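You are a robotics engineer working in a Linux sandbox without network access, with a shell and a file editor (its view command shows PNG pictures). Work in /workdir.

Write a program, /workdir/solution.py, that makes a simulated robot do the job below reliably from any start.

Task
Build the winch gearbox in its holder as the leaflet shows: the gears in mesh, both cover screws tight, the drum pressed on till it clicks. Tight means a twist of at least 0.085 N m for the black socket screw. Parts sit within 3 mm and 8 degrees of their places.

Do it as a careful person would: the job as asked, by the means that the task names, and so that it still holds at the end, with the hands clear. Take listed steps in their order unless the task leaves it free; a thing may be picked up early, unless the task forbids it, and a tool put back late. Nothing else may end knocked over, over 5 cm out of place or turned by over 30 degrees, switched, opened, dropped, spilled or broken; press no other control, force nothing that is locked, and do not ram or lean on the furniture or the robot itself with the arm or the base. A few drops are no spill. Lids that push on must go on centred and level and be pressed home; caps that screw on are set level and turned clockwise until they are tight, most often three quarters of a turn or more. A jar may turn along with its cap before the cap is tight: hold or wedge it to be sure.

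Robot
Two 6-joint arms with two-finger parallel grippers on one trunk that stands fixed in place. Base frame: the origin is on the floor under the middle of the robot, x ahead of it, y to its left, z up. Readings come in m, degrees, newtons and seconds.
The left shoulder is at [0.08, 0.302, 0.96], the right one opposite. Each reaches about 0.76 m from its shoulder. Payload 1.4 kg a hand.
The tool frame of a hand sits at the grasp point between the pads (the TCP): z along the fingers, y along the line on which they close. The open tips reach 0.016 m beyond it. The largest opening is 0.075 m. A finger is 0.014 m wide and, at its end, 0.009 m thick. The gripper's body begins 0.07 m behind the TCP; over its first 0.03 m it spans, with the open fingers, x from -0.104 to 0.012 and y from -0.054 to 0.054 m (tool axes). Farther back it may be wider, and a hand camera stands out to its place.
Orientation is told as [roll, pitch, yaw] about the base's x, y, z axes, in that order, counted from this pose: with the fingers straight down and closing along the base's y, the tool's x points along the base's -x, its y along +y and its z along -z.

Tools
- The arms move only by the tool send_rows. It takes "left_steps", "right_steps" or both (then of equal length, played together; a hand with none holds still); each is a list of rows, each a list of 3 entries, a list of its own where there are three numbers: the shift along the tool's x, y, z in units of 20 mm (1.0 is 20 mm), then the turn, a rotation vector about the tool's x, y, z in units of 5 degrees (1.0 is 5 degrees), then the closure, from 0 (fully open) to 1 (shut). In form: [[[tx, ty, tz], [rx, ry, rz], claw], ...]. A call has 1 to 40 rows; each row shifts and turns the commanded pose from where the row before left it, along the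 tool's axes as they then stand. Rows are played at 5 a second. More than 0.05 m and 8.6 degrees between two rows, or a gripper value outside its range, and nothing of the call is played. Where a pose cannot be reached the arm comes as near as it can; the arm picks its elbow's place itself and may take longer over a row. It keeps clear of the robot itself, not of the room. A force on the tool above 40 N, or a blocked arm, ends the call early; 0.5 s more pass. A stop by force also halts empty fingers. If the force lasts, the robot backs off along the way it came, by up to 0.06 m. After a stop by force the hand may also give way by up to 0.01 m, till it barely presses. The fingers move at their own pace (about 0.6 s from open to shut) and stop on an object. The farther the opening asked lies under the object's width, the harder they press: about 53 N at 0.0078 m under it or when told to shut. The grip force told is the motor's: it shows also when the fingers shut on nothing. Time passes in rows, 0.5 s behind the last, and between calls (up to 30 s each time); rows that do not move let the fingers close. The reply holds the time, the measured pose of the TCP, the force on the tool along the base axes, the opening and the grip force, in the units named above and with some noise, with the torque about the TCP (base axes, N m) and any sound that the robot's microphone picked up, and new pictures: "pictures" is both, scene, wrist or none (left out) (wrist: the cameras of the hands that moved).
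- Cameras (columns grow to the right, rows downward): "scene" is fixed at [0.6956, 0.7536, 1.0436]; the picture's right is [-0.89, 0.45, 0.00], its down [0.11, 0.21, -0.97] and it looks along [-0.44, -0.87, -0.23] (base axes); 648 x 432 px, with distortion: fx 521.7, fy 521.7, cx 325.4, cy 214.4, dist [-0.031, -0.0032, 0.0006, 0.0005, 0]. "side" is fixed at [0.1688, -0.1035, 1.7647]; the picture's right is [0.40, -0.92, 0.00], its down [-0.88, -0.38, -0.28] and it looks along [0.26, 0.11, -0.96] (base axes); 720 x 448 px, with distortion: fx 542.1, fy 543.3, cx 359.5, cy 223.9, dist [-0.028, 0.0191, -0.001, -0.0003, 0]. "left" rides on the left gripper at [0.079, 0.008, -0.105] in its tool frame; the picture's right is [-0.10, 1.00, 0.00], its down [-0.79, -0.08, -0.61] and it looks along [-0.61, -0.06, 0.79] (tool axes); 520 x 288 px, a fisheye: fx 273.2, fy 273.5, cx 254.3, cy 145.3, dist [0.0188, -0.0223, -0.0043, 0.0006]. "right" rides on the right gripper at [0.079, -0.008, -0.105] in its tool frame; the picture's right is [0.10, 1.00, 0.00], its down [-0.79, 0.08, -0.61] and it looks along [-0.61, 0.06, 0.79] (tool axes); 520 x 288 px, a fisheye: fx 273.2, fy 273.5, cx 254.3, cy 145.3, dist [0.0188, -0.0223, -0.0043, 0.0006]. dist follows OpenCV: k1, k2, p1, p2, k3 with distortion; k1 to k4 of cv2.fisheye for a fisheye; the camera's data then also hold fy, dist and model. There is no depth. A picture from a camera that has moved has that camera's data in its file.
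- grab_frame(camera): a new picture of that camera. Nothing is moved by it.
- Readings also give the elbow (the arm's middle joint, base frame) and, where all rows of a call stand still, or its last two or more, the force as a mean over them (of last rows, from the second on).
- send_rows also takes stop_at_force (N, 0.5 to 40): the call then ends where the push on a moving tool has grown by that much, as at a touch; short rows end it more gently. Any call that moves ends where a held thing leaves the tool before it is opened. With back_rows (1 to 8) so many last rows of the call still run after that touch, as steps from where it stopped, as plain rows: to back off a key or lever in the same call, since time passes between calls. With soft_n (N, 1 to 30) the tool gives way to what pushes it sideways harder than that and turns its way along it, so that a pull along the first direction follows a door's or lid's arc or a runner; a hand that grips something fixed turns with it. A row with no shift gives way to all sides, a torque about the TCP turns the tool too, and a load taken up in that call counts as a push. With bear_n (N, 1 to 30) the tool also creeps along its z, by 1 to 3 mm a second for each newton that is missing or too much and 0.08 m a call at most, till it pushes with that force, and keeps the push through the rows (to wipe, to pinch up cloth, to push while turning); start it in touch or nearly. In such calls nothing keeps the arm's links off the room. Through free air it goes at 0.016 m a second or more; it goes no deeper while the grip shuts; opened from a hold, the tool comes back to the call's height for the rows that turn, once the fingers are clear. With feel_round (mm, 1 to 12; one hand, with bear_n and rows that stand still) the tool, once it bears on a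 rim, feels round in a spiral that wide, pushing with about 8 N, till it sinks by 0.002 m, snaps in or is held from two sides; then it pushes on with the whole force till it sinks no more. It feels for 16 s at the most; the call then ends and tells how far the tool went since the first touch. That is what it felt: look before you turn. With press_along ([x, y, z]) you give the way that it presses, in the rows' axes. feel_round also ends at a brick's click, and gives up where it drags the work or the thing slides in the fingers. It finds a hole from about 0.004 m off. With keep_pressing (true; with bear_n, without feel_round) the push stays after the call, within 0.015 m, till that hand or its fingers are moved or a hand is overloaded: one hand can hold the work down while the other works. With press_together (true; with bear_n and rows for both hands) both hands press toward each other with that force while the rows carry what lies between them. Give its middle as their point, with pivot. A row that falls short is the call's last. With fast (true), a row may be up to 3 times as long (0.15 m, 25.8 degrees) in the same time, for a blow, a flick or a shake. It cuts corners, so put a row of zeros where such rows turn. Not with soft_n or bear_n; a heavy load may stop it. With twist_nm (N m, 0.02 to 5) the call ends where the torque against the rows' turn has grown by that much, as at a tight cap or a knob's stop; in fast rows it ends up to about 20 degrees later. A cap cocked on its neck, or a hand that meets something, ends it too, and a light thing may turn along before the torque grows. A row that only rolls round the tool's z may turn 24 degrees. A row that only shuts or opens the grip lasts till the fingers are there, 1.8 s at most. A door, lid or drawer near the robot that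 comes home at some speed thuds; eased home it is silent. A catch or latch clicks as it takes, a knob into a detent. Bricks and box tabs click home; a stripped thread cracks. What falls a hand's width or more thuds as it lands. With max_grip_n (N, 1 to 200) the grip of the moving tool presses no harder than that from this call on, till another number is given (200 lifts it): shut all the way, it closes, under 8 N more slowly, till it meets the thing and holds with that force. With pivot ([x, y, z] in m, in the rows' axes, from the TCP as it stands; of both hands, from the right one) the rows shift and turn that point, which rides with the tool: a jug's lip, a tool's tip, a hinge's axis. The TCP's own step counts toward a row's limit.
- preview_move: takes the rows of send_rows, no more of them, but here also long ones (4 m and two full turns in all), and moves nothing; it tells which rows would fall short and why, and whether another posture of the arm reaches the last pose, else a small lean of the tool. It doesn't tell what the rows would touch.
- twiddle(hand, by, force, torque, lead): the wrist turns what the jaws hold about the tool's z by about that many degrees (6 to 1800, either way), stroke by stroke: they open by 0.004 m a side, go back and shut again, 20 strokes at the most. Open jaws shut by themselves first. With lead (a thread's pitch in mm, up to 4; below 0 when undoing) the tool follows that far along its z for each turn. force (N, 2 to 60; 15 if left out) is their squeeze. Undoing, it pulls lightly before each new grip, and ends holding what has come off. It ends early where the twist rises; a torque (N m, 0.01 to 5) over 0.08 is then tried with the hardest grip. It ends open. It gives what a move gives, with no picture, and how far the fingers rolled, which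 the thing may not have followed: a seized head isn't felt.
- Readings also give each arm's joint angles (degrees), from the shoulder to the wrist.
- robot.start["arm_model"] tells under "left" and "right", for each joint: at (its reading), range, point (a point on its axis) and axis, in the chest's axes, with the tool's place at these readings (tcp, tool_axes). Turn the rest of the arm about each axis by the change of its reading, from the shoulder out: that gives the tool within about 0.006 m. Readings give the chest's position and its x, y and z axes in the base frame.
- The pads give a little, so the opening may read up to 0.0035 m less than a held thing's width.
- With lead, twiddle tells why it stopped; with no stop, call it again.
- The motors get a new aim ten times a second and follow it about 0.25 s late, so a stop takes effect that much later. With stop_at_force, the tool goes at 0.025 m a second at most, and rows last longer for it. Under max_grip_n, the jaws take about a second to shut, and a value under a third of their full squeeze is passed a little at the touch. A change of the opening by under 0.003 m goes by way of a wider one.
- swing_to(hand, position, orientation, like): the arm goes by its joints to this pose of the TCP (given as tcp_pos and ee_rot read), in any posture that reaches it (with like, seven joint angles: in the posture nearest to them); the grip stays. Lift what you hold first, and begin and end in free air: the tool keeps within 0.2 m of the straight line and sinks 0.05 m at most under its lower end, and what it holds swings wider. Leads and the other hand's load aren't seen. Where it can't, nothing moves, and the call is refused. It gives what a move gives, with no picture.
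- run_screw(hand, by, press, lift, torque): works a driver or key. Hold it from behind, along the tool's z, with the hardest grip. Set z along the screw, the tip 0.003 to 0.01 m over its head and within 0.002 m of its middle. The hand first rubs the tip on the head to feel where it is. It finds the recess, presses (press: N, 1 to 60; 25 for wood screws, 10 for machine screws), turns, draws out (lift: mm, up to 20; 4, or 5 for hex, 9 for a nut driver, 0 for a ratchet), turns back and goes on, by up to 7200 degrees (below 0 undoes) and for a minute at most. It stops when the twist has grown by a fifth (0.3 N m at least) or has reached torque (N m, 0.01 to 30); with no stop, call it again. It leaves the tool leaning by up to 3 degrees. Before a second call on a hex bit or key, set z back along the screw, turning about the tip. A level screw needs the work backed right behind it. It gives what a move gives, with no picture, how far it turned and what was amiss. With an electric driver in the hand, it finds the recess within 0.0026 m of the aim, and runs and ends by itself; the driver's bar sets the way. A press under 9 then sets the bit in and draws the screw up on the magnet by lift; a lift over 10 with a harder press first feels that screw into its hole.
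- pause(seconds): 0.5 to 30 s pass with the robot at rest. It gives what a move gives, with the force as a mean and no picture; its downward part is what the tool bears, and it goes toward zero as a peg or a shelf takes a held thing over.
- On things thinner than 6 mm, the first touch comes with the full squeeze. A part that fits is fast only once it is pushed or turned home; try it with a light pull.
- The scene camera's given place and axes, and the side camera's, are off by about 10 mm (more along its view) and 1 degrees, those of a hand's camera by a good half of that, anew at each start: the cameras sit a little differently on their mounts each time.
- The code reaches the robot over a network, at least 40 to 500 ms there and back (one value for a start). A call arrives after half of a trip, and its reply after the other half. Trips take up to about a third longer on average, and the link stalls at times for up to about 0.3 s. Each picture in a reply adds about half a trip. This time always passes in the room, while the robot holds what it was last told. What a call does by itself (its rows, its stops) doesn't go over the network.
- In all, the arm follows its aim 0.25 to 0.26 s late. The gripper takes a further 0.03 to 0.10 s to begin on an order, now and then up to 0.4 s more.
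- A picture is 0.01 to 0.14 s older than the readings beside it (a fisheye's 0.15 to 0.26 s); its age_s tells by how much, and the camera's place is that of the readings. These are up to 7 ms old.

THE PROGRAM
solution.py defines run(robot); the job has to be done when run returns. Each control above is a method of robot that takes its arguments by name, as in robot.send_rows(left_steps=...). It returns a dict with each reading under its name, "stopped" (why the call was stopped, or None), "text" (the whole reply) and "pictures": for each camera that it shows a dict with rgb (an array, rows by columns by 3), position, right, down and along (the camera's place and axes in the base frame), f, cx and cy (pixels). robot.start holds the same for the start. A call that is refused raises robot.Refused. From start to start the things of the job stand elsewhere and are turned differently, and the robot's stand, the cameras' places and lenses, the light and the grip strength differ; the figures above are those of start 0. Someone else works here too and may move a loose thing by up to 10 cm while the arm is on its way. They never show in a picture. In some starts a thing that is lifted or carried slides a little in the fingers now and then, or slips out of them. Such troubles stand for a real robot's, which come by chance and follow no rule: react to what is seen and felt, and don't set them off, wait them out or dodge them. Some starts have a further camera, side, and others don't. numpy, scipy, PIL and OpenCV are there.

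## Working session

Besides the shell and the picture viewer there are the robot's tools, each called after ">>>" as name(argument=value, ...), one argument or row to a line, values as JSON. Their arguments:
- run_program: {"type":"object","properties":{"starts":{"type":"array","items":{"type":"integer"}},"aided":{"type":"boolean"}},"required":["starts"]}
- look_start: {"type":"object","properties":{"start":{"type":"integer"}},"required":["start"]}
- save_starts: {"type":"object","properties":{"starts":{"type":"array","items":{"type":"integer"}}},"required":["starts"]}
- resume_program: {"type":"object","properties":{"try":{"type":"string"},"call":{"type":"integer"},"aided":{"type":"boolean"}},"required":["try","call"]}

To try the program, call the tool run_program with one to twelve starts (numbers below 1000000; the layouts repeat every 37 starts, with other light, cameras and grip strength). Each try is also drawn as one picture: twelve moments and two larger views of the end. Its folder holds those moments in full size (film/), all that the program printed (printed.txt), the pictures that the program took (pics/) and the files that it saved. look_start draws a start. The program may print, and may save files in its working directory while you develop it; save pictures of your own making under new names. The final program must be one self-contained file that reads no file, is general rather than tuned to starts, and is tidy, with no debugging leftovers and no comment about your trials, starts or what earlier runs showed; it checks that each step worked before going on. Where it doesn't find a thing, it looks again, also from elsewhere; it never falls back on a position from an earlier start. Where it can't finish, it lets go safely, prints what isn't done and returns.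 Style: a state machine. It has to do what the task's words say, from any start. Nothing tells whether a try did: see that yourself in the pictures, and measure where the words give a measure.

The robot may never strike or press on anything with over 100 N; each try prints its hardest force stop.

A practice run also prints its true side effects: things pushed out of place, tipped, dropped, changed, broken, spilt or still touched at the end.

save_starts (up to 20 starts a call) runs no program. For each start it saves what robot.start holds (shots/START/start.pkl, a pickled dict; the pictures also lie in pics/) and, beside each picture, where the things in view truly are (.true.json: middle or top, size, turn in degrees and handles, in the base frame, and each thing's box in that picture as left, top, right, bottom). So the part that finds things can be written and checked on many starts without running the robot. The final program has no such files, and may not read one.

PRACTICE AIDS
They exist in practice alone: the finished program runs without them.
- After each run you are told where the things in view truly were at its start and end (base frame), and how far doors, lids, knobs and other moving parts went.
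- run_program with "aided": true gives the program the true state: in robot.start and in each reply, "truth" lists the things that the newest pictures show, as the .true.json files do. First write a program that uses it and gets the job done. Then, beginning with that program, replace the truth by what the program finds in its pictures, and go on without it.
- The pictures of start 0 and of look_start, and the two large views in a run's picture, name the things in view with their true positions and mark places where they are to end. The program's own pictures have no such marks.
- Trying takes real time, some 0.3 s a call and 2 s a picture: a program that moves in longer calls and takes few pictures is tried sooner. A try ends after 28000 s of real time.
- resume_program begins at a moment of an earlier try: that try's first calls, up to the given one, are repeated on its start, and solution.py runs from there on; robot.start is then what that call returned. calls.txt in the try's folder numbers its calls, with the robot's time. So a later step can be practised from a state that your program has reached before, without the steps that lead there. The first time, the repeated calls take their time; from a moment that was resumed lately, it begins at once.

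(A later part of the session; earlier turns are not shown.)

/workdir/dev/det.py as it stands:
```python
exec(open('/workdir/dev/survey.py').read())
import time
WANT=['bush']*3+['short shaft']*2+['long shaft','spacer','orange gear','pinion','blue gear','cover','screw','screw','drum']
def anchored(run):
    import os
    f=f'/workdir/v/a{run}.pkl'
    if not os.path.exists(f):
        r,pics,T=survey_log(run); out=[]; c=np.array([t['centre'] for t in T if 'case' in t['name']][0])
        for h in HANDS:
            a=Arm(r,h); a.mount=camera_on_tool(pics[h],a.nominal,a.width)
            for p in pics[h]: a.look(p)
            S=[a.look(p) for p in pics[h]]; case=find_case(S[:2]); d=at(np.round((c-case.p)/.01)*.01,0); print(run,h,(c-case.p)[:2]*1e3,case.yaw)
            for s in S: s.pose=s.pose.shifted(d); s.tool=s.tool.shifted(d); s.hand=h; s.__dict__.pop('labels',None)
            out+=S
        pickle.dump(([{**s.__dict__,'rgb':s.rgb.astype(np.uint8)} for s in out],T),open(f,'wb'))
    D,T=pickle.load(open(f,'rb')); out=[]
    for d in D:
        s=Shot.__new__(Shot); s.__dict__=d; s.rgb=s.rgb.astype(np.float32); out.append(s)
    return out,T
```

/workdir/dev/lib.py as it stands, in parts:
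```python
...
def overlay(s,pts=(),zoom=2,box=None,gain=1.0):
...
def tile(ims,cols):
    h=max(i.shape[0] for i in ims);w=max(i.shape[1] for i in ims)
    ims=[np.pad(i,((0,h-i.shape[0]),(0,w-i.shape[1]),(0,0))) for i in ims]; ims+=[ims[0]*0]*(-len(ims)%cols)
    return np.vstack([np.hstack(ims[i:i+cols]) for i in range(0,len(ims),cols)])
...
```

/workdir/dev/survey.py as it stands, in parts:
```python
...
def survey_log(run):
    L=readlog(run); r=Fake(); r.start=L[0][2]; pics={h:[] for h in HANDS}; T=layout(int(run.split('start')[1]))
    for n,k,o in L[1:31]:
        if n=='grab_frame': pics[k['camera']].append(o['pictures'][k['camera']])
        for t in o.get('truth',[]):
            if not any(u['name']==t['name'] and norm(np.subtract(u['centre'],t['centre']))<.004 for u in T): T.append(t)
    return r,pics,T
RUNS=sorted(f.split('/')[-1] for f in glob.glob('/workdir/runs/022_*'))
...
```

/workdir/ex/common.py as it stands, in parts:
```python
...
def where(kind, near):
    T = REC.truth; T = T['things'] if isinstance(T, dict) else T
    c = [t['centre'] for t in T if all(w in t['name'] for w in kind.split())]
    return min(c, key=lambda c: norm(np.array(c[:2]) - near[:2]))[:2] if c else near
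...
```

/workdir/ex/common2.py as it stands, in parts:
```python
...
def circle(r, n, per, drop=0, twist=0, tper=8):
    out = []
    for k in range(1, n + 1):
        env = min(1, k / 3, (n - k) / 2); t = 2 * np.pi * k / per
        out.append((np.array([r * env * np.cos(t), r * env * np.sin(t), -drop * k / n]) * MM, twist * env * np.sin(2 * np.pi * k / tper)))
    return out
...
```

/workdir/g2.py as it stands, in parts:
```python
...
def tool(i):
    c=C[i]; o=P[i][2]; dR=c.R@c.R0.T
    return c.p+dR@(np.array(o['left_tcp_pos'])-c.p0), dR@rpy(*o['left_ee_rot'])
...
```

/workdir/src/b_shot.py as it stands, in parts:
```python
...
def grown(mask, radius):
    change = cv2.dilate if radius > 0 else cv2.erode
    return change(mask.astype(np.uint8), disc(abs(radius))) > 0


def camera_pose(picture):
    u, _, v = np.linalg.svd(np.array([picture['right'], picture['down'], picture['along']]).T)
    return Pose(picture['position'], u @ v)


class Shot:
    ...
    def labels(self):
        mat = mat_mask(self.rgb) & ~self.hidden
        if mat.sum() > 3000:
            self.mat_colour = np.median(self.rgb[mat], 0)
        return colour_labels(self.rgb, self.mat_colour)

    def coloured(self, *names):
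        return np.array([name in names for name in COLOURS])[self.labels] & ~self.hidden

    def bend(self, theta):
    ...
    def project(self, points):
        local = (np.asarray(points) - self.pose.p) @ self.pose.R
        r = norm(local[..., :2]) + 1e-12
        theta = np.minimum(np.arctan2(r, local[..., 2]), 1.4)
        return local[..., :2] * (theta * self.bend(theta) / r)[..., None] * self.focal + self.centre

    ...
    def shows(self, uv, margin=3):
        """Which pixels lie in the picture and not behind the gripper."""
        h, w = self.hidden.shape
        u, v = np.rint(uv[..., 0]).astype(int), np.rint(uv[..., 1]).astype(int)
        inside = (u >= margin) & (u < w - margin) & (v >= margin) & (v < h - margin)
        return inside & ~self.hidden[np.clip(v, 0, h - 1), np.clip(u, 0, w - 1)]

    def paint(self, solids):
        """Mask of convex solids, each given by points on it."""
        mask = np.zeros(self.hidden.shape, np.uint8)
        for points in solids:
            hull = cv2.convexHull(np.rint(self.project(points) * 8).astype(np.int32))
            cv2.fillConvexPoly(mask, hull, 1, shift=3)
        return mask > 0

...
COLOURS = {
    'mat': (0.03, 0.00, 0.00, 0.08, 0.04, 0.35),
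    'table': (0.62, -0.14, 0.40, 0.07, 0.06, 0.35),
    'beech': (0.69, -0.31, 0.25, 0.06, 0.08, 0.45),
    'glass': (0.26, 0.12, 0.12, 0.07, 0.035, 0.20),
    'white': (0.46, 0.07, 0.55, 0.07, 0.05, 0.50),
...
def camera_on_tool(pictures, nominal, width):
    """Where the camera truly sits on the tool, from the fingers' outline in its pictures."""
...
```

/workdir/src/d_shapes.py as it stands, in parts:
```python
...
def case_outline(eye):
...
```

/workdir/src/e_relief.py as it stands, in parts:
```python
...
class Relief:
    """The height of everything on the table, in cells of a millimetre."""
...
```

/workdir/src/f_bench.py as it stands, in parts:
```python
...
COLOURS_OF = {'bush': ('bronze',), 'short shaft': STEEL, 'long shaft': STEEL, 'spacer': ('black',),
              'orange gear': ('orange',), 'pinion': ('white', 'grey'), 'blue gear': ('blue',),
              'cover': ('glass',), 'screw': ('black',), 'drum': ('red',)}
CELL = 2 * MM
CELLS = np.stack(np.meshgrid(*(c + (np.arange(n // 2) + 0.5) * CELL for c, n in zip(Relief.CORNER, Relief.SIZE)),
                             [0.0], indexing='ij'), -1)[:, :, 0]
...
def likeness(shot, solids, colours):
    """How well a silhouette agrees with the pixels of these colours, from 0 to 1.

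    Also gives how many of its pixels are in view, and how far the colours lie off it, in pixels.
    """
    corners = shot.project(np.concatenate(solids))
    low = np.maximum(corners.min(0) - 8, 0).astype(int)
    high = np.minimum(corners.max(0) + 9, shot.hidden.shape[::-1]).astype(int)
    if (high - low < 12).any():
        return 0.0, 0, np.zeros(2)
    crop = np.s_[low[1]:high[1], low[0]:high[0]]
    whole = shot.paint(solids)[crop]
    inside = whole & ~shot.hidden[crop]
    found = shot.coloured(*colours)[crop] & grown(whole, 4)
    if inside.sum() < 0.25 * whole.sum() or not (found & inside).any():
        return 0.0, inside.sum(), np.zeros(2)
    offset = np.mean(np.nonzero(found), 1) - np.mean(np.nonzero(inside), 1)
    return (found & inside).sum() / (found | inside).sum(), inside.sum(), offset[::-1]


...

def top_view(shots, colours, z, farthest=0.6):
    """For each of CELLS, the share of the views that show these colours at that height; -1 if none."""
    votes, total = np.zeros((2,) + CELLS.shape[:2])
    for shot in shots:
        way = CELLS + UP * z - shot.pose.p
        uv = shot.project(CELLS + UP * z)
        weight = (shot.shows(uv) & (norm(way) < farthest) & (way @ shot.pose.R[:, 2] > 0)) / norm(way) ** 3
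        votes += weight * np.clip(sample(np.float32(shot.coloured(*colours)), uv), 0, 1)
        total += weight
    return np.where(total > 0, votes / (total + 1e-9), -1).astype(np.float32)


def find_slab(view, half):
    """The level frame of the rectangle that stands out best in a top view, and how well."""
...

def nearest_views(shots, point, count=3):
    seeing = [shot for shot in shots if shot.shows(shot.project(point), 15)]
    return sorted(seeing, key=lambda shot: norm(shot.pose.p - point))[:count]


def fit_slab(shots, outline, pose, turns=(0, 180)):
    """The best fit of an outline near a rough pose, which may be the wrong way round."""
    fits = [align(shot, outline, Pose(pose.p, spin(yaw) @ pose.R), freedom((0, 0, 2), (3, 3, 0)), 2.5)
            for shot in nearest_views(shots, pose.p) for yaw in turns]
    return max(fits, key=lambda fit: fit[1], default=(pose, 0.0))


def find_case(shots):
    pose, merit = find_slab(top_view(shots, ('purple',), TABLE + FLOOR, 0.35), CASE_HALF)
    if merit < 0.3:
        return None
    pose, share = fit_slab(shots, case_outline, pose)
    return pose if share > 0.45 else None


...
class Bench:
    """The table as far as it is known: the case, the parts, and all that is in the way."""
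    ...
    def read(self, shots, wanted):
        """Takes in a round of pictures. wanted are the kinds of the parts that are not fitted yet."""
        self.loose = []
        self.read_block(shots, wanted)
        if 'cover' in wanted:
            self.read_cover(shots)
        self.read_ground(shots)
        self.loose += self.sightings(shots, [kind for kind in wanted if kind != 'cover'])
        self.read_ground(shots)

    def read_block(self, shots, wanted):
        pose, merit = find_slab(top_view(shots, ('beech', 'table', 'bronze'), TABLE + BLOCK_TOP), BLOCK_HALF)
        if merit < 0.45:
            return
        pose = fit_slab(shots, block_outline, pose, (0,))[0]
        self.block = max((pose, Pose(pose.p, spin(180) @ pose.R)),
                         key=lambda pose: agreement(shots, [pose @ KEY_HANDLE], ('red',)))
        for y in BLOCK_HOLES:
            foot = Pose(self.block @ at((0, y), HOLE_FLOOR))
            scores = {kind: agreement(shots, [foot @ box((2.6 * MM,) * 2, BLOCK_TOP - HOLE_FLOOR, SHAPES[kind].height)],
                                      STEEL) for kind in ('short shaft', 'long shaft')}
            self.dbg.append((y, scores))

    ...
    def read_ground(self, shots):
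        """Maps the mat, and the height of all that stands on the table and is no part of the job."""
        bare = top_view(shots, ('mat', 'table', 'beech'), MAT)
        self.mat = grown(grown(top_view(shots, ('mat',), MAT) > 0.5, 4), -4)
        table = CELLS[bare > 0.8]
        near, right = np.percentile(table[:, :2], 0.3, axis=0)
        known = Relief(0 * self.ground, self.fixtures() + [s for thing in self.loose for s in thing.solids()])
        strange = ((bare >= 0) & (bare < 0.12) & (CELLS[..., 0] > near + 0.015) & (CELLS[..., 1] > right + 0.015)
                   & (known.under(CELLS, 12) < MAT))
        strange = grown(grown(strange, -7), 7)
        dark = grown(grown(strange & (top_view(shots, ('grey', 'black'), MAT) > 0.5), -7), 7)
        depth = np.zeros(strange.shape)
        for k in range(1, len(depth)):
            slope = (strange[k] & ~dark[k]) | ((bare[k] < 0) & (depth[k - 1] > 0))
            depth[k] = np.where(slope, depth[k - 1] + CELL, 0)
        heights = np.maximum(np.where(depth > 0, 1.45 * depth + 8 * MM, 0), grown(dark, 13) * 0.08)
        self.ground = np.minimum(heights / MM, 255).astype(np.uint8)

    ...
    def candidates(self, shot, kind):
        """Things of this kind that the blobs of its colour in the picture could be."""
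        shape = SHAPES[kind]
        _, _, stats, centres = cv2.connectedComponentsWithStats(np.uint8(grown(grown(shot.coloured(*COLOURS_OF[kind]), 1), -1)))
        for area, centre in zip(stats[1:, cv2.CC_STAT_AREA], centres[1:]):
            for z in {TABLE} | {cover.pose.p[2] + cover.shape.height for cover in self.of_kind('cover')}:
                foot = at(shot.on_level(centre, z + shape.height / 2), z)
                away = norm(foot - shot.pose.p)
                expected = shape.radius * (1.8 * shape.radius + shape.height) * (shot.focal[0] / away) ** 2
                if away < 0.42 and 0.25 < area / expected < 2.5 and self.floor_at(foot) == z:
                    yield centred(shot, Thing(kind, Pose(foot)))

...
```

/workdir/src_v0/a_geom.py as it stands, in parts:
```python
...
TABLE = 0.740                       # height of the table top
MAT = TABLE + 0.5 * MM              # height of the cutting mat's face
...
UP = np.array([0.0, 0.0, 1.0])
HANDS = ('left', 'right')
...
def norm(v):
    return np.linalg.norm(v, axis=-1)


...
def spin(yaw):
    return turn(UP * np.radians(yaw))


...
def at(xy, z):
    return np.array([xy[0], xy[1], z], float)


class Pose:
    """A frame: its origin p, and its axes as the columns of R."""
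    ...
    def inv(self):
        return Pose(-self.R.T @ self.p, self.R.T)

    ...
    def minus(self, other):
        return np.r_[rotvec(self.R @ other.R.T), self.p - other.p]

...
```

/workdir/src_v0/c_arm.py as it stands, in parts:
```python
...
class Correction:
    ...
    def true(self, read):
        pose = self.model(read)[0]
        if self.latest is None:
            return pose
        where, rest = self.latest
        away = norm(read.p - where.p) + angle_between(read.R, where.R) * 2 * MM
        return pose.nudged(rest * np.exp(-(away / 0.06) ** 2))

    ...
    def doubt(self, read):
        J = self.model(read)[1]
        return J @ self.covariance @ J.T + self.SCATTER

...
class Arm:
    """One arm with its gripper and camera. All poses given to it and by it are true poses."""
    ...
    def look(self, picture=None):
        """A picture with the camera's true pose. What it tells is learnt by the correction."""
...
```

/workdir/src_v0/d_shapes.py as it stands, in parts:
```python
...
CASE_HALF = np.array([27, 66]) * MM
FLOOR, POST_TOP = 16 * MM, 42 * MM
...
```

View /tmp/a.png

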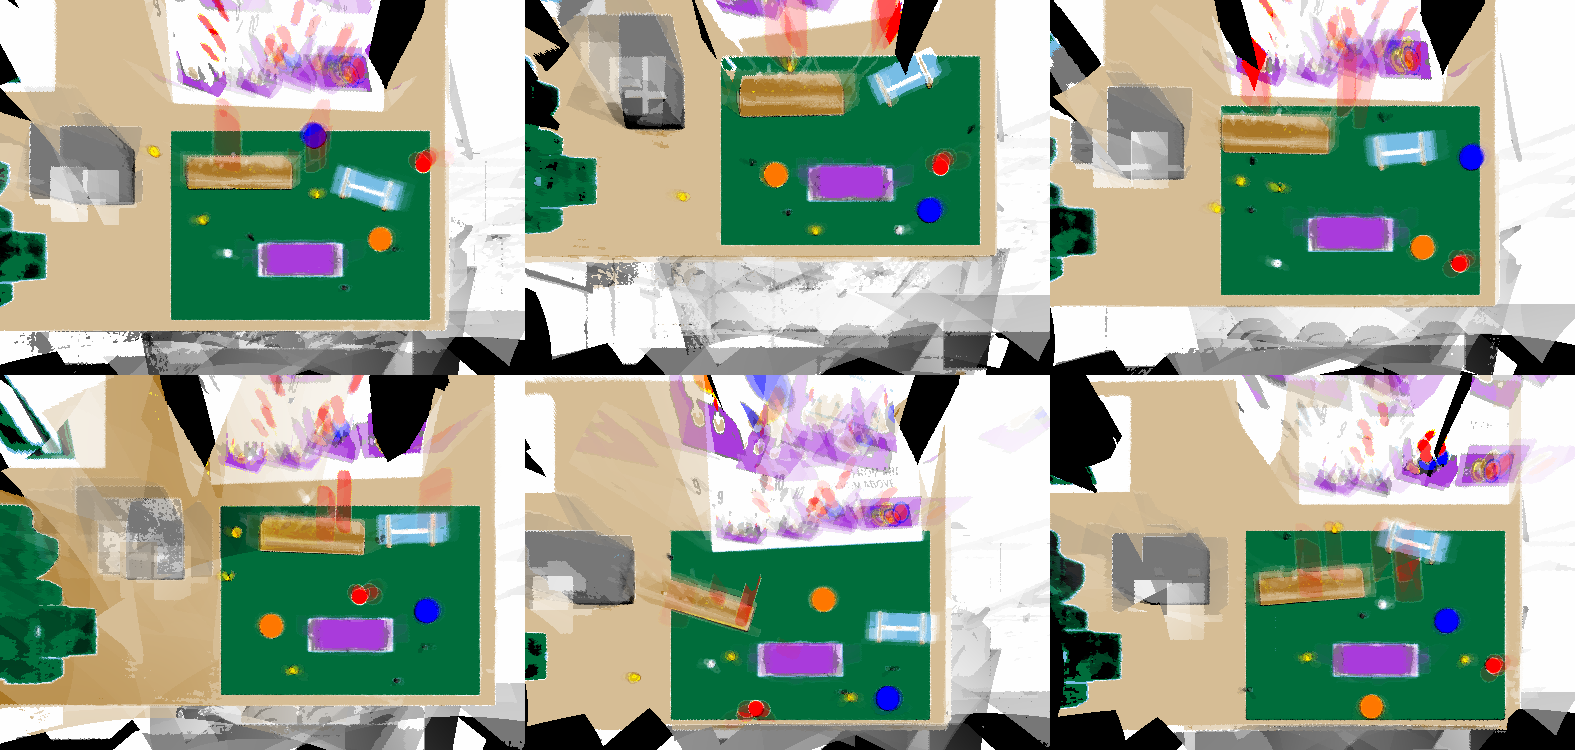

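```bash
cd /workdir; python3 - <<'EOF'
s=open('src/b_shot.py').read()
s=s.replace('''    def coloured(self, *names):
        return np.array([name in names for name in COLOURS])[self.labels] & ~self.hidden
''','''    def coloured(self, names, crop=np.s_[:]):
        return np.array([name in names for name in COLOURS])[self.labels[crop]] & ~self.hidden[crop]
''')
open('src/b_shot.py','w').write(s)
s=open('src/a_geom.py').read()
s=s.replace('''    return np.linalg.norm(v, axis=-1)''','''    return np.sqrt(np.einsum('...i,...i', v, v))''')
open('src/a_geom.py','w').write(s)
s=open('src/f_bench.py').read()
s=s.replace("shot.coloured(*colours)[crop]","shot.coloured(colours, crop)").replace("shot.coloured(*colours)","shot.coloured(colours)").replace("shot.coloured(*COLOURS_OF[kind])","shot.coloured(COLOURS_OF[kind])")
open('src/f_bench.py','w').write(s)
EOF
cat > /tmp/u.py <<'EOF'
exec(open('/workdir/dev/det.py').read())
ims=[]
for run in ('022_start17','022_start25'):
    r,pics,T=survey_log(run); c=np.array([t['centre'] for t in T if 'case' in t['name']][0])
    for h in HANDS:
        a=Arm(r,h); a.mount=camera_on_tool(pics[h],a.nominal,a.width)
        for p in pics[h]: a.look(p)
        S=[a.look(p) for p in pics[h]]; v=top_view(S[:2],('purple',),TABLE+FLOOR,.35); p,m=find_slab(v,CASE_HALF); q,sh=fit_slab(S[:2],case_outline,p)
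        print(run,h,c,p.p,p.yaw,m,q.p,sh,[s.located for s in S], a.correction.terms[16:])
        ims+=[overlay(s,[(p@case_outline(0)[0],(255,255,0))],zoom=.75) for s in S[:2]]
sv('/tmp/a.png',tile(ims,4))
import cProfile,pstats
S,T=anchored(RUNS[0]); B=Bench(); B.dbg=[]; B.case=find_case(S); cProfile.run('B.read(S,WANT)','/tmp/p'); pstats.Stats('/tmp/p').sort_stats('cumtime').print_stats(14)
EOF
python3 /tmp/u.py | cut -c1-200
```

```text
022_start17 left [ 0.43  -0.1    0.763] [ 0.403 -0.091  0.74 ] -14.999999999999998 0.22769088 [ 0.403 -0.091  0.74 ] 0.0 [True, True, True, True, False, True, True] [-0.0101 -0.0022 -0.0002]
022_start17 right [ 0.43  -0.1    0.763] [ 0.437 -0.097  0.74 ] 3.0000000000000004 0.56635416 [ 0.438 -0.1    0.74 ] 0.4361332952976227 [True, True, True, True, True, True, True] [-0.0127  0.0005 -0.0Traceback (most recent call last):
  File "/tmp/u.py", line 8, in <module>
    S=[a.look(p) for p in pics[h]]; v=top_view(S[:2],('purple',),TABLE+FLOOR,.35); p,m=find_slab(v,CASE_HALF); q,sh=fit_slab(S[:2],case_outline,p)
                                                                                                                    ~~~~~~~~^^^^^^^^^^^^^^^^^^^^^^
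  File "src", line 985, in fit_slab
AttributeError: 'NoneType' object has no attribute 'p'
```

View /tmp/a.png

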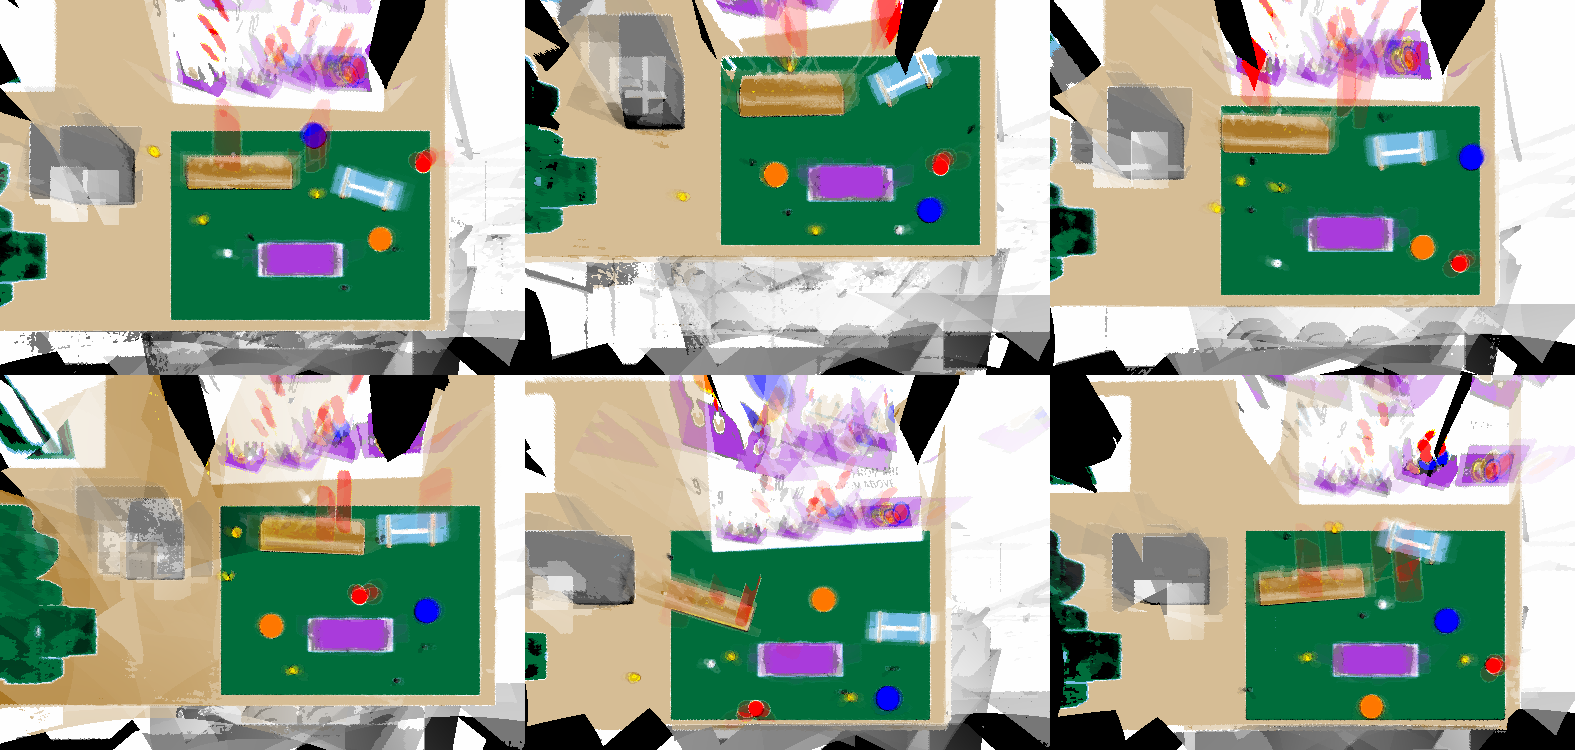

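```bash
cd /workdir; python3 - <<'EOF'
s=open('src/f_bench.py').read()
a=s.index('def top_view'); b=s.index('def nearest_views')
s=s[:a]+'''def top_view(shots, colours, z, farthest=0.5):
    """For each of CELLS, the share of the views that show these colours at that height; -1 if none."""
    votes, total = np.zeros((2,) + CELLS.shape[:2], np.float32)
    for shot in shots:
        way = CELLS + (UP * z - shot.pose.p)
        near = (norm(way) < farthest) & (way @ shot.pose.R[:, 2] > 0.5 * norm(way))
        uv = shot.project(way[near] + shot.pose.p)
        seen = shot.shows(uv)
        near[near] = seen
        u, v = np.rint(uv[seen]).astype(int).T
        weight = norm(way[near]) ** -3
        votes[near] += weight * shot.coloured(colours)[v, u]
        total[near] += weight
    return np.where(total > 0, votes / (total + 1e-9), -1)


def find_slab(view, half):
    """The level frame of the rectangle that stands out best in a top view, and how well."""
    reach = int((norm(half) + 0.012) / CELL)
    spots = np.dstack(np.meshgrid(*[np.arange(-reach, reach + 1) * CELL] * 2, indexing='ij'))
    best = Pose([0, 0, TABLE]), 0.0
    for yaw in range(-90, 90, 3):
        beyond = (abs(spots @ spin(yaw)[:2, :2]) - half).max(2)
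        inside, around = beyond < 0, (beyond > 0) & (beyond < 0.01)
        merit = cv2.filter2D(np.maximum(view, 0), -1, np.float32(inside / inside.sum() - around / around.sum()))
        if merit.max() > best[1]:
            best = Pose(at(CELLS[np.unravel_index(merit.argmax(), merit.shape)], TABLE), spin(yaw)), merit.max()
    return best


'''+s[b:]
s=s.replace("if share > 0.45 else None","if share > 0.35 else None")
s=s.replace('''        self.loose = []
        self.read_block(shots, wanted)''','''        self.loose = []
        self.mat = grown(grown(top_view(shots, ('mat',), MAT) > 0.5, 4), -4)
        self.read_block(shots, wanted)''').replace('''        self.mat = grown(grown(top_view(shots, ('mat',), MAT) > 0.5, 4), -4)
        table =''','''        table =''')
s=s.replace('''        pose, merit = find_slab(top_view(shots, ('beech', 'table', 'bronze'), TABLE + BLOCK_TOP), BLOCK_HALF)
''','''        wood = top_view(shots, ('beech', 'table', 'bronze'), TABLE + BLOCK_TOP)
        _, patches, stats, _ = cv2.connectedComponentsWithStats(np.uint8(self.mat))
        x, y, w, h, _ = stats[1 + stats[1:, cv2.CC_STAT_AREA].argmax()]
        on_mat = np.full(wood.shape, 0.3, np.float32)
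        on_mat[y:y + h, x:x + w] = 1
        pose, merit = find_slab(wood * on_mat, BLOCK_HALF)
        self.merit = merit
''')
s=s.replace('''    whole = shot.paint(solids)[crop]
''','''    whole = shot.paint(solids)[crop]
''')
open('src/f_bench.py','w').write(s)
s=open('dev/det.py').read()
s=s.replace("case=find_case(S[:2]); d=","case=find_case(S) or Pose(c-[.01,0,0]); d=")
open('dev/det.py','w').write(s)
EOF
rm -f /tmp/a.png; python3 /tmp/t.py | cut -c1-330
```

```text
13 12s block [0.5 0.2] -0.2 cover [ 0.2 -0.4] 0.4 ['0.21/0.16', '0.14/0.10', '0.04/0.24', '0.01/0.02', '0.02/0.02'] [0.66 0.66]
    |bush 0.71(0.7) 0.65(0.9) 0.60(0.6) |spac 0.54X! 0.48X |oran 0.78(2.5) |pini 0.71X! 0.68(2.6)! |blue 0.79(2.0) |scre 0.59(1.1) 0.51X 0.44X! |drum 0.94(0.3) 0.45X
022_start17 left [ 9.7742 -0.0615] -0.265028860411833
022_start17 right [-10.2632  -0.1155] 0.01324710319672432
17 13s block [-0.   0.1] 0.3 cover [-0.4 -0.6] 0.0 ['0.33/0.23', '0.30/0.20', '0.21/0.46', '0.02/0.05', '0.02/0.02'] [0.66 0.68]
    |bush 0.73(1.3) 0.69(3.4) 0.65(0.6) |spac 0.62X 0.54X! |oran 0.79(0.6) |pini 0.68(2.3) 0.67X |blue 0.82(2.2) |scre 0.73(0.3) 0.60(0.2) 0.49X |drum 0.89(2.1) 0.33X
022_start18 left [ -0.2706 -10.1431] 0.031149560756684593
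022_start18 right [-0.352   9.8461] 0.016006593190796586
18 11s block [  88.3 -108.4] 179.2 cover [0.1 0.3] 0.5 ['0.03/0.03', '0.19/0.28', '0.22/0.30', '0.26/0.32', '0.27/0.30'] [0.62 0.65]
    |bush 0.74(1.4) 0.65(0.8) 0.51(2.3) |spac 0.53X 0.51(0.7) |oran 0.82(3.1) |pini 0.71X! 0.67X |blue 0.89(3.4) |scre 0.61(0.2) 0.56(0.4) 0.48X |drum 0.94(0.0)
022_start21 left [-0.1177 -0.2865] -0.04304197204170557
022_start21 right [-0.266 -0.022] 0.06183460731294712
21 13s block [0.3 0.6] -0.2 cover [-0.2  0.4] -0.1 ['0.25/0.20', '0.19/0.19', '0.06/0.30', '0.03/0.03', '0.03/0.05'] [0.66 0.56]
    |bush 0.60(0.6) 0.50(0.9) 0.49(0.5) |spac 0.52X 0.44X |oran 0.82(1.1) |pini 0.60(2.6) 0.47X |blue 0.94(3.8) |scre 0.57(0.5) 0.52(1.9) 0.43X |drum 0.95(0.4) 0.62X
022_start23 left [-0.1901 -0.3492] 0.024821822587850016
022_start23 right [-0.1692 -0.205 ] -0.011231571827554451
23 15s block [0.3 0.2] -0.1 cover [-0.2  0.2] 0.1 ['0.18/0.12', '0.14/0.11', '0.07/0.23', '0.02/0.03', '0.05/0.09'] [0.64 0.53]
    |bush 0.70(0.2) 0.67(0.6) 0.59(0.9) 0.18X |spac 0.68X! 0.52X |oran 0.79(1.4) |pini 0.76(3.6) 0.66X |blue 0.86(1.7) |scre 0.58(4.5)! 0.54(0.4) 0.51X! |drum 0.95(0.6)
022_start25 left [-0.64    0.0267] -0.1872213716253009
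022_start25 right [-0.2836 30.083 ] -0.13886156035502484
25 11s block [-24.2  -2.1] 0.9 cover [ 0.1 30.1] 179.8 ['0.02/0.07', '0.00/0.00', '0.00/0.00', '0.00/0.00', '0.00/0.03'] [0.6  0.58]
    |bush 0.66(0.5) 0.58(0.4) 0.53(0.5) 0.45X |spac 0.52X! 0.50X |oran 0.78X! 0.72(1.0)! |pini 0.67(2.4) 0.43X |blue 0.91X! 0.86(4.2)! |scre 0.66(0.4) 0.55X! 0.50X |drum 0.94(0.8) 0.92X
022_start27 left [ 9.8084 -0.1183] -0.08407037803677046
022_start27 right [ 9.9469 -0.0684] 0.021145292125673426
27 12s block [-15.1   0.5] 2.0 cover [-0.5 -1. ] -2.6 ['0.01/0.08', '0.00/0.02', '0.00/0.00', '0.00/0.00', '0.00/0.02'] [0.64 0.62]
    |bush 0.74(0.7) 0.72(1.0) 0.60(1.0) |spac 0.48(0.7) 0.47X |oran 0.79(0.3) |pini 0.66(2.4) 0.60X |blue 0.88(0.8) |scre 0.59(0.6) 0.44X! 0.42X |drum 0.96(0.9) 0.62X
022_start30 left [-0.175 -0.36 ] 0.00739514194182267
022_start30 right [-0.1433  0.0011] -0.041989853478431025
30 11s block [-0.1  0.2] 0.1 cover [ 0.  -0.5] -0.2 ['0.33/0.25', '0.20/0.14', '0.13/0.34', '0.02/0.03', '0.04/0.04'] [0.66 0.62]
    |bush 0.64(0.2) 0.62(0.7) 0.58(0.9) |spac 0.55(0.2) 0.51X |oran 0.75(0.6) |pini 0.72(2.3) 0.52X |blue 0.81(1.4) |scre 0.60(0.2) 0.48X 0.46(0.6) |drum 0.94(1.1) 0.58X
022_start35 left [ -0.2865 -10.1523] -0.03881256970266808
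022_start35 right [  0.0447 -10.2278] -0.05480136901932214
35 12s block [ -9.3 -31.4] 0.1 cover [0.1 0.2] -0.5 ['0.21/0.23', '0.02/0.17', '0.01/0.02', '0.14/0.09', '0.00/0.08'] [0.6  0.73]
    |bush 0.66(1.8) 0.65(0.5) 0.56(1.5) 0.21X |spac 0.54X 0.49X |oran 0.80(1.8) |pini 0.72X! 0.65(1.8)! |blue 0.90(1.4) |scre 0.53(1.9) 0.53(0.7) 0.41X |drum 0.92(0.3) 0.69X
022_start4 left [ 9.789  -0.2609] -0.06052983979621376
022_start4 right [-10.4152  -0.1367] -0.02870611171481093
4 11s block [154.7 -17.4] -4.2 cover [0.1 0.3] 0.2 ['0.12/0.17', '0.31/0.34', '0.29/0.34', '0.32/0.35', '0.36/0.35'] [0.58 0.71]
    |bush 0.69(0.4) 0.55(1.3) 0.54(0.3) |spac 0.52(0.4) 0.52X |oran 0.79(1.1) |pini 0.66(2.4) 0.43X |blue 0.89(1.2) |scre 0.61(0.6) 0.50X 0.36(0.4) |drum 0.96(0.6) 0.56X
022_start7 left [-0.1961 10.0038] -0.166071662660264
022_start7 right [ -0.2785 -10.2668] 0.09614453677019055
7 13s block [0.1 0.6] -0.3 cover [-0.2 -0. ] -0.2 ['0.22/0.17', '0.19/0.13', '0.15/0.33', '0.01/0.02', '0.00/0.02'] [0.59 0.77]
    |bush 0.65(0.7) 0.63(0.7) 0.63(0.7) |spac 0.58X 0.54(2.4) |oran 0.77(0.2) |pini 0.70(2.8) 0.64X |blue 0.90(0.6) |scre 0.69(0.4) 0.55(0.1) 0.50X |drum 0.94(1.2) 0.31X
022_start9 left [ 9.7725 -0.0977] -0.04895718591791581
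022_start9 right [ 9.7122 -0.1742] -0.008762081010378054
9 13s block [0.5 0.7] -0.5 cover [ 0.4 -0. ] 0.4 ['0.22/0.16', '0.16/0.12', '0.06/0.31', '0.01/0.02', '0.02/0.02'] [0.63 0.8 ]
    |bush 0.76(1.4) 0.67(1.1) 0.59(3.2) |spac 0.58(0.4) 0.47X |oran 0.78(0.6) |pini 0.71(3.6) 0.56X |blue 0.87(0.2) |scre 0.63(1.2) 0.51X 0.49(0.5) |drum 0.95(1.1) 0.35X
```

```bash
cd /workdir; cat > /tmp/u.py <<'EOF'
exec(open('/workdir/dev/det.py').read())
for run in ('022_start25','022_start35'):
    r,pics,T=survey_log(run); c=np.array([t['centre'] for t in T if 'case' in t['name']]); print(c)
    for h in HANDS:
        a=Arm(r,h); a.mount=camera_on_tool(pics[h],a.nominal,a.width); print(h,np.round(a.mount.minus(a.nominal)*np.r_[[57.3]*3,[1e3]*3],1))
        for p in pics[h]*2:
            read=camera_pose(p)@a.nominal.inv(); pr=a.correction.true(read); D=np.sqrt(np.diag(a.correction.doubt(read))); s=a.look(p); k=np.r_[[57.3]*3,[1e3]*3]
            cs=find_case([s]); print('  ',s.located,np.round(s.tool.minus(pr)*k,1),np.round(D*k,1),cs and np.round(cs.p[:2]*1e3,1))
EOF
python3 /tmp/u.py | cut -c1-200
```

```text
[[0.48  0.1   0.763]]
left [-0.7  0.3 -0.2  8.3 -0.3 -8.7]
   True [ 2.7 -1.  -1.5  8.   5.6  0.2] [ 1.7  1.8  1.6 21.4 21.1  5. ] None
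   True [-0.1 -0.2 -0.1 -0.5 -0.  -0.8] [0.3 0.5 0.3 1.5 1.4 1.5] None
   True [ 0.   0.  -0.  -0.6 -0.6 -0.1] [0.3 0.3 0.2 1.1 1.1 1.2] None
   True [-0.9  0.3 -0.3  0.6 -4.4  3.5] [0.3 0.3 0.2 2.  2.7 1.8] None
   True [-0.4  0.2  0.4 -0.6  0.5 -0.6] [0.5 0.5 0.2 1.8 1.9 1.2] None
   True [-0.2  0.4  0.1  1.8  1.1  0.9] [0.2 0.2 0.2 1.1 1.1 0.9] None
   True [-0.   0.   0.2  0.5 -0.3 -0. ] [0.2 0.2 0.2 0.9 0.9 0.9] None
   True [ 0.1 -0.1 -0.1  0.2  0.4 -0.4] [0.2 0.2 0.2 0.8 0.8 0.8] None
   True [-0.  -0.1 -0.  -0.3 -0.3 -0.6] [0.2 0.2 0.2 0.8 0.8 0.8] None
   True [ 0.  -0.1 -0.  -0.7 -0.6 -0.2] [0.2 0.2 0.2 0.8 0.8 0.8] None
   True [-0.3 -0.1 -0.2 -1.2 -1.1  0.9] [0.2 0.2 0.2 0.9 0.9 0.9] None
   True [-0.  -0.   0.3 -0.4  0.4 -0.5] [0.3 0.2 0.2 0.9 1.  0.8] None
   True [-0.1  0.3  0.1  0.6  0.7  0.6] [0.2 0.2 0.2 0.8 0.8 0.8] None
   True [-0.   0.   0.2  0.3 -0.2  0.1] [0.2 0.2 0.2 0.8 0.8 0.8] None
right [ -0.9  -0.6  -0.3 -12.5   1.3  10.6]
   True [-3.2  1.3 -3.9  6.6 -6.9  2.5] [ 1.8  1.8  1.6 21.2 21.2  5.3] None
   True [ 0.5  0.3 -0.2 -0.2  0.9  1.5] [0.4 0.4 0.3 1.4 2.  1.7] None
   True [ 0.4 -0.   0.2 -0.7 -0.   1.2] [0.3 0.3 0.2 1.4 1.4 1.3] None
   True [ 0.6 -0.2 -0.1 -0.9  1.3  2.5] [0.2 0.2 0.2 1.6 1.3 0.9] None
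   True [ 0.5 -0.  -0.2  0.4  0.6  1.3] [0.4 0.4 0.2 1.8 1.4 1. ] None
   True [ 0.5 -0.1 -0.2  2.5  0.2  0.5] [0.2 0.2 0.2 1.3 1.1 0.9] None
   False [-0.  0. -0.  0. -0.  0.] [0.2 0.2 0.2 1.  0.9 1.1] None
   True [-0.4 -0.   0.2  0.   0.1 -1.3] [0.2 0.2 0.2 0.8 1.  0.9] None
   True [-0.2 -0.  -0.  -0.7  0.1 -1. ] [0.2 0.2 0.2 0.8 0.8 0.8] None
   True [-0.  -0.1  0.1 -0.4 -0.5  0. ] [0.2 0.2 0.2 0.9 0.8 0.8] None
   True [ 0.4 -0.2 -0.  -1.3  0.4  1.9] [0.2 0.2 0.2 0.9 0.9 0.8] None
   True [ 0.2  0.1 -0.1 -0.3  0.1  0.8] [0.3 0.3 0.2 1.1 1.  0.8] None
   True [ 0.4 -0.1 -0.2  1.2  0.3  0.3] [0.2 0.2 0.2 0.9 0.8 0.8] None
   False [ 0.  0.  0. -0.  0.  0.] [0.2 0.2 0.2 0.9 0.8 0.9] None
[[0.28  0.05  0.763]]
left [ 0.2 -0.9 -0.5 -2.3  2.4  4.6]
   True [-0.3 -3.  -0.5  2.1  5.8  0.1] [ 1.8  1.8  1.6 21.2 21.2  5.2] [280.3  60.2]
   True [ 0.1  0.2 -0.1 -0.7 -1.  -0.3] [0.3 0.3 0.3 1.  1.  1. ] [280.3  60.2]
   True [ 0.   0.3 -0.1 -0.2 -1.2  1.7] [0.3 0.3 0.2 1.4 2.2 1.7] None
   True [-0.3 -0.3 -0.4  0.4 -1.9 -0.5] [0.2 0.2 0.2 1.6 1.5 0.9] None
   True [-0.6 -0.2  1.5  0.8 -1.1 -1.4] [0.4 0.4 0.2 1.7 1.5 1. ] None
   True [-0.2 -0.1 -0.4  1.6  2.9  0.5] [0.2 0.2 0.2 1.2 1.1 0.8] None
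   True [-0.2  0.1  1.   2.7 -1.7  0. ] [0.2 0.2 0.2 1.1 1.  0.9] [280.3  60.2]
   True [ 0.1 -0.2  0.1  0.1  0.4 -0.4] [0.2 0.2 0.2 0.8 0.8 0.8] [280.3  60.2]
   True [ 0.1  0.2 -0.1 -0.7 -0.8 -0.4] [0.2 0.2 0.2 0.8 0.8 0.8] [280.3  60.2]
   True [ 0.2  0.1 -0.   0.2  0.7  0.8] [0.2 0.2 0.2 0.9 0.8 0.9] None
   True [-0.2 -0.2 -0.4 -0.7 -1.2 -0.3] [0.2 0.2 0.2 0.9 0.9 0.8] None
   True [-0.6 -0.   1.4 -0.4 -0.7 -0.8] [0.3 0.3 0.2 1.4 1.2 0.9] None
   True [-0.1 -0.1 -0.4  0.3  1.6  0.5] [0.2 0.2 0.2 0.9 0.8 0.8] None
   True [-0.2  0.1  1.   2.2 -1.8  0.1] [0.2 0.2 0.2 0.9 0.9 0.8] [280.3  60.2]
right [-0.2 -0.2 -0.3  2.1  4.4 -2.5]
   True [-1.6 -0.   0.6  9.9  3.7  4.2] [ 1.8  1.8  1.6 21.2 21.2  5.3] [280.3  90.2]
   True [ 0.3 -0.1  0.4 -6.7  2.7 -1.7] [0.3 0.3 0.3 1.1 1.5 1.3] [280.   60.2]
   True [ 0.2  0.6  0.6 -5.   2.  -1.8] [0.3 0.3 0.3 1.5 2.1 1.6] [ 563.8 -132.2]
   True [ 0.2 -0.2  0.4 -1.9  1.1  2.3] [0.2 0.2 0.2 1.9 1.8 1.1] [551.5 -91.9]
   True [ 0.3 -0.8 -0.9 -0.1 -1.6 -1.8] [0.4 0.4 0.2 1.9 1.7 1.1] None
   True [ 0.5 -0.2  0.9 -1.2 -2.8 -0.3] [0.2 0.2 0.2 1.2 1.1 0.9] None
   True [-0.   0.  -1.   0.5  2.2 -1.3] [0.2 0.2 0.2 1.2 1.  1. ] None
   True [-0.3 -0.2 -0.1  1.7 -0.6  0.1] [0.2 0.2 0.2 0.9 0.9 0.8] [280.3  90.2]
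   True [ 0.  -0.3  0.3 -5.4  0.9 -1.9] [0.2 0.2 0.2 0.9 0.8 0.9] [280.   60.2]
   True [-0.   0.2  0.4 -2.2  0.5 -1. ] [0.2 0.2 0.2 1.  0.9 0.9] [ 563.7 -132.1]
   True [ 0.1 -0.1  0.4 -0.7  0.3  2. ] [0.2 0.2 0.2 0.9 0.9 0.8] [551.5 -92. ]
   True [ 0.1 -0.5 -0.8 -0.5 -1.8 -0.8] [0.3 0.3 0.2 1.2 1.1 0.8] None
   True [ 0.5 -0.1  0.9 -1.7 -2.4 -0.1] [0.2 0.2 0.2 0.9 0.9 0.8] None
   True [-0.   0.1 -0.9 -0.2  2.3 -1.1] [0.2 0.2 0.2 0.9 0.8 0.9] None
```

```bash
cd /workdir; cat > /tmp/u.py <<'EOF'
exec(open('/workdir/dev/det.py').read())
ims=[]
for n in (18,27,35,4):
    S,T=anchored(f'022_start{n}'); t=[t for t in T if 'parts block' in t['name']][0]; c=np.array(t['centre'])
    wood=top_view(S,('beech','table','bronze'),TABLE+BLOCK_TOP); mat=top_view(S,('mat',),MAT); be=top_view(S,('beech','bronze'),TABLE+BLOCK_TOP)
    im=np.dstack([wood,mat,be]).clip(0,1)*255; im=np.ascontiguousarray(im.astype(np.uint8))
    for q in Pose(at(c,TABLE),spin(t['yaw']+90))@BLOCK: cv2.circle(im,tuple(int(v) for v in ((q[:2]-Relief.CORNER)/CELL)[::-1]),2,(255,255,255),-1)
    ims.append(im[::-1,::-1][20:330,90:480])
    s=nearest_views(S,c)[0]; ims.append(overlay(s,zoom=.75))
sv('/tmp/a.png',tile(ims[::2]+ims[1::2],4))
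EOF
python3 /tmp/u.py
```

```text
(no output)
```

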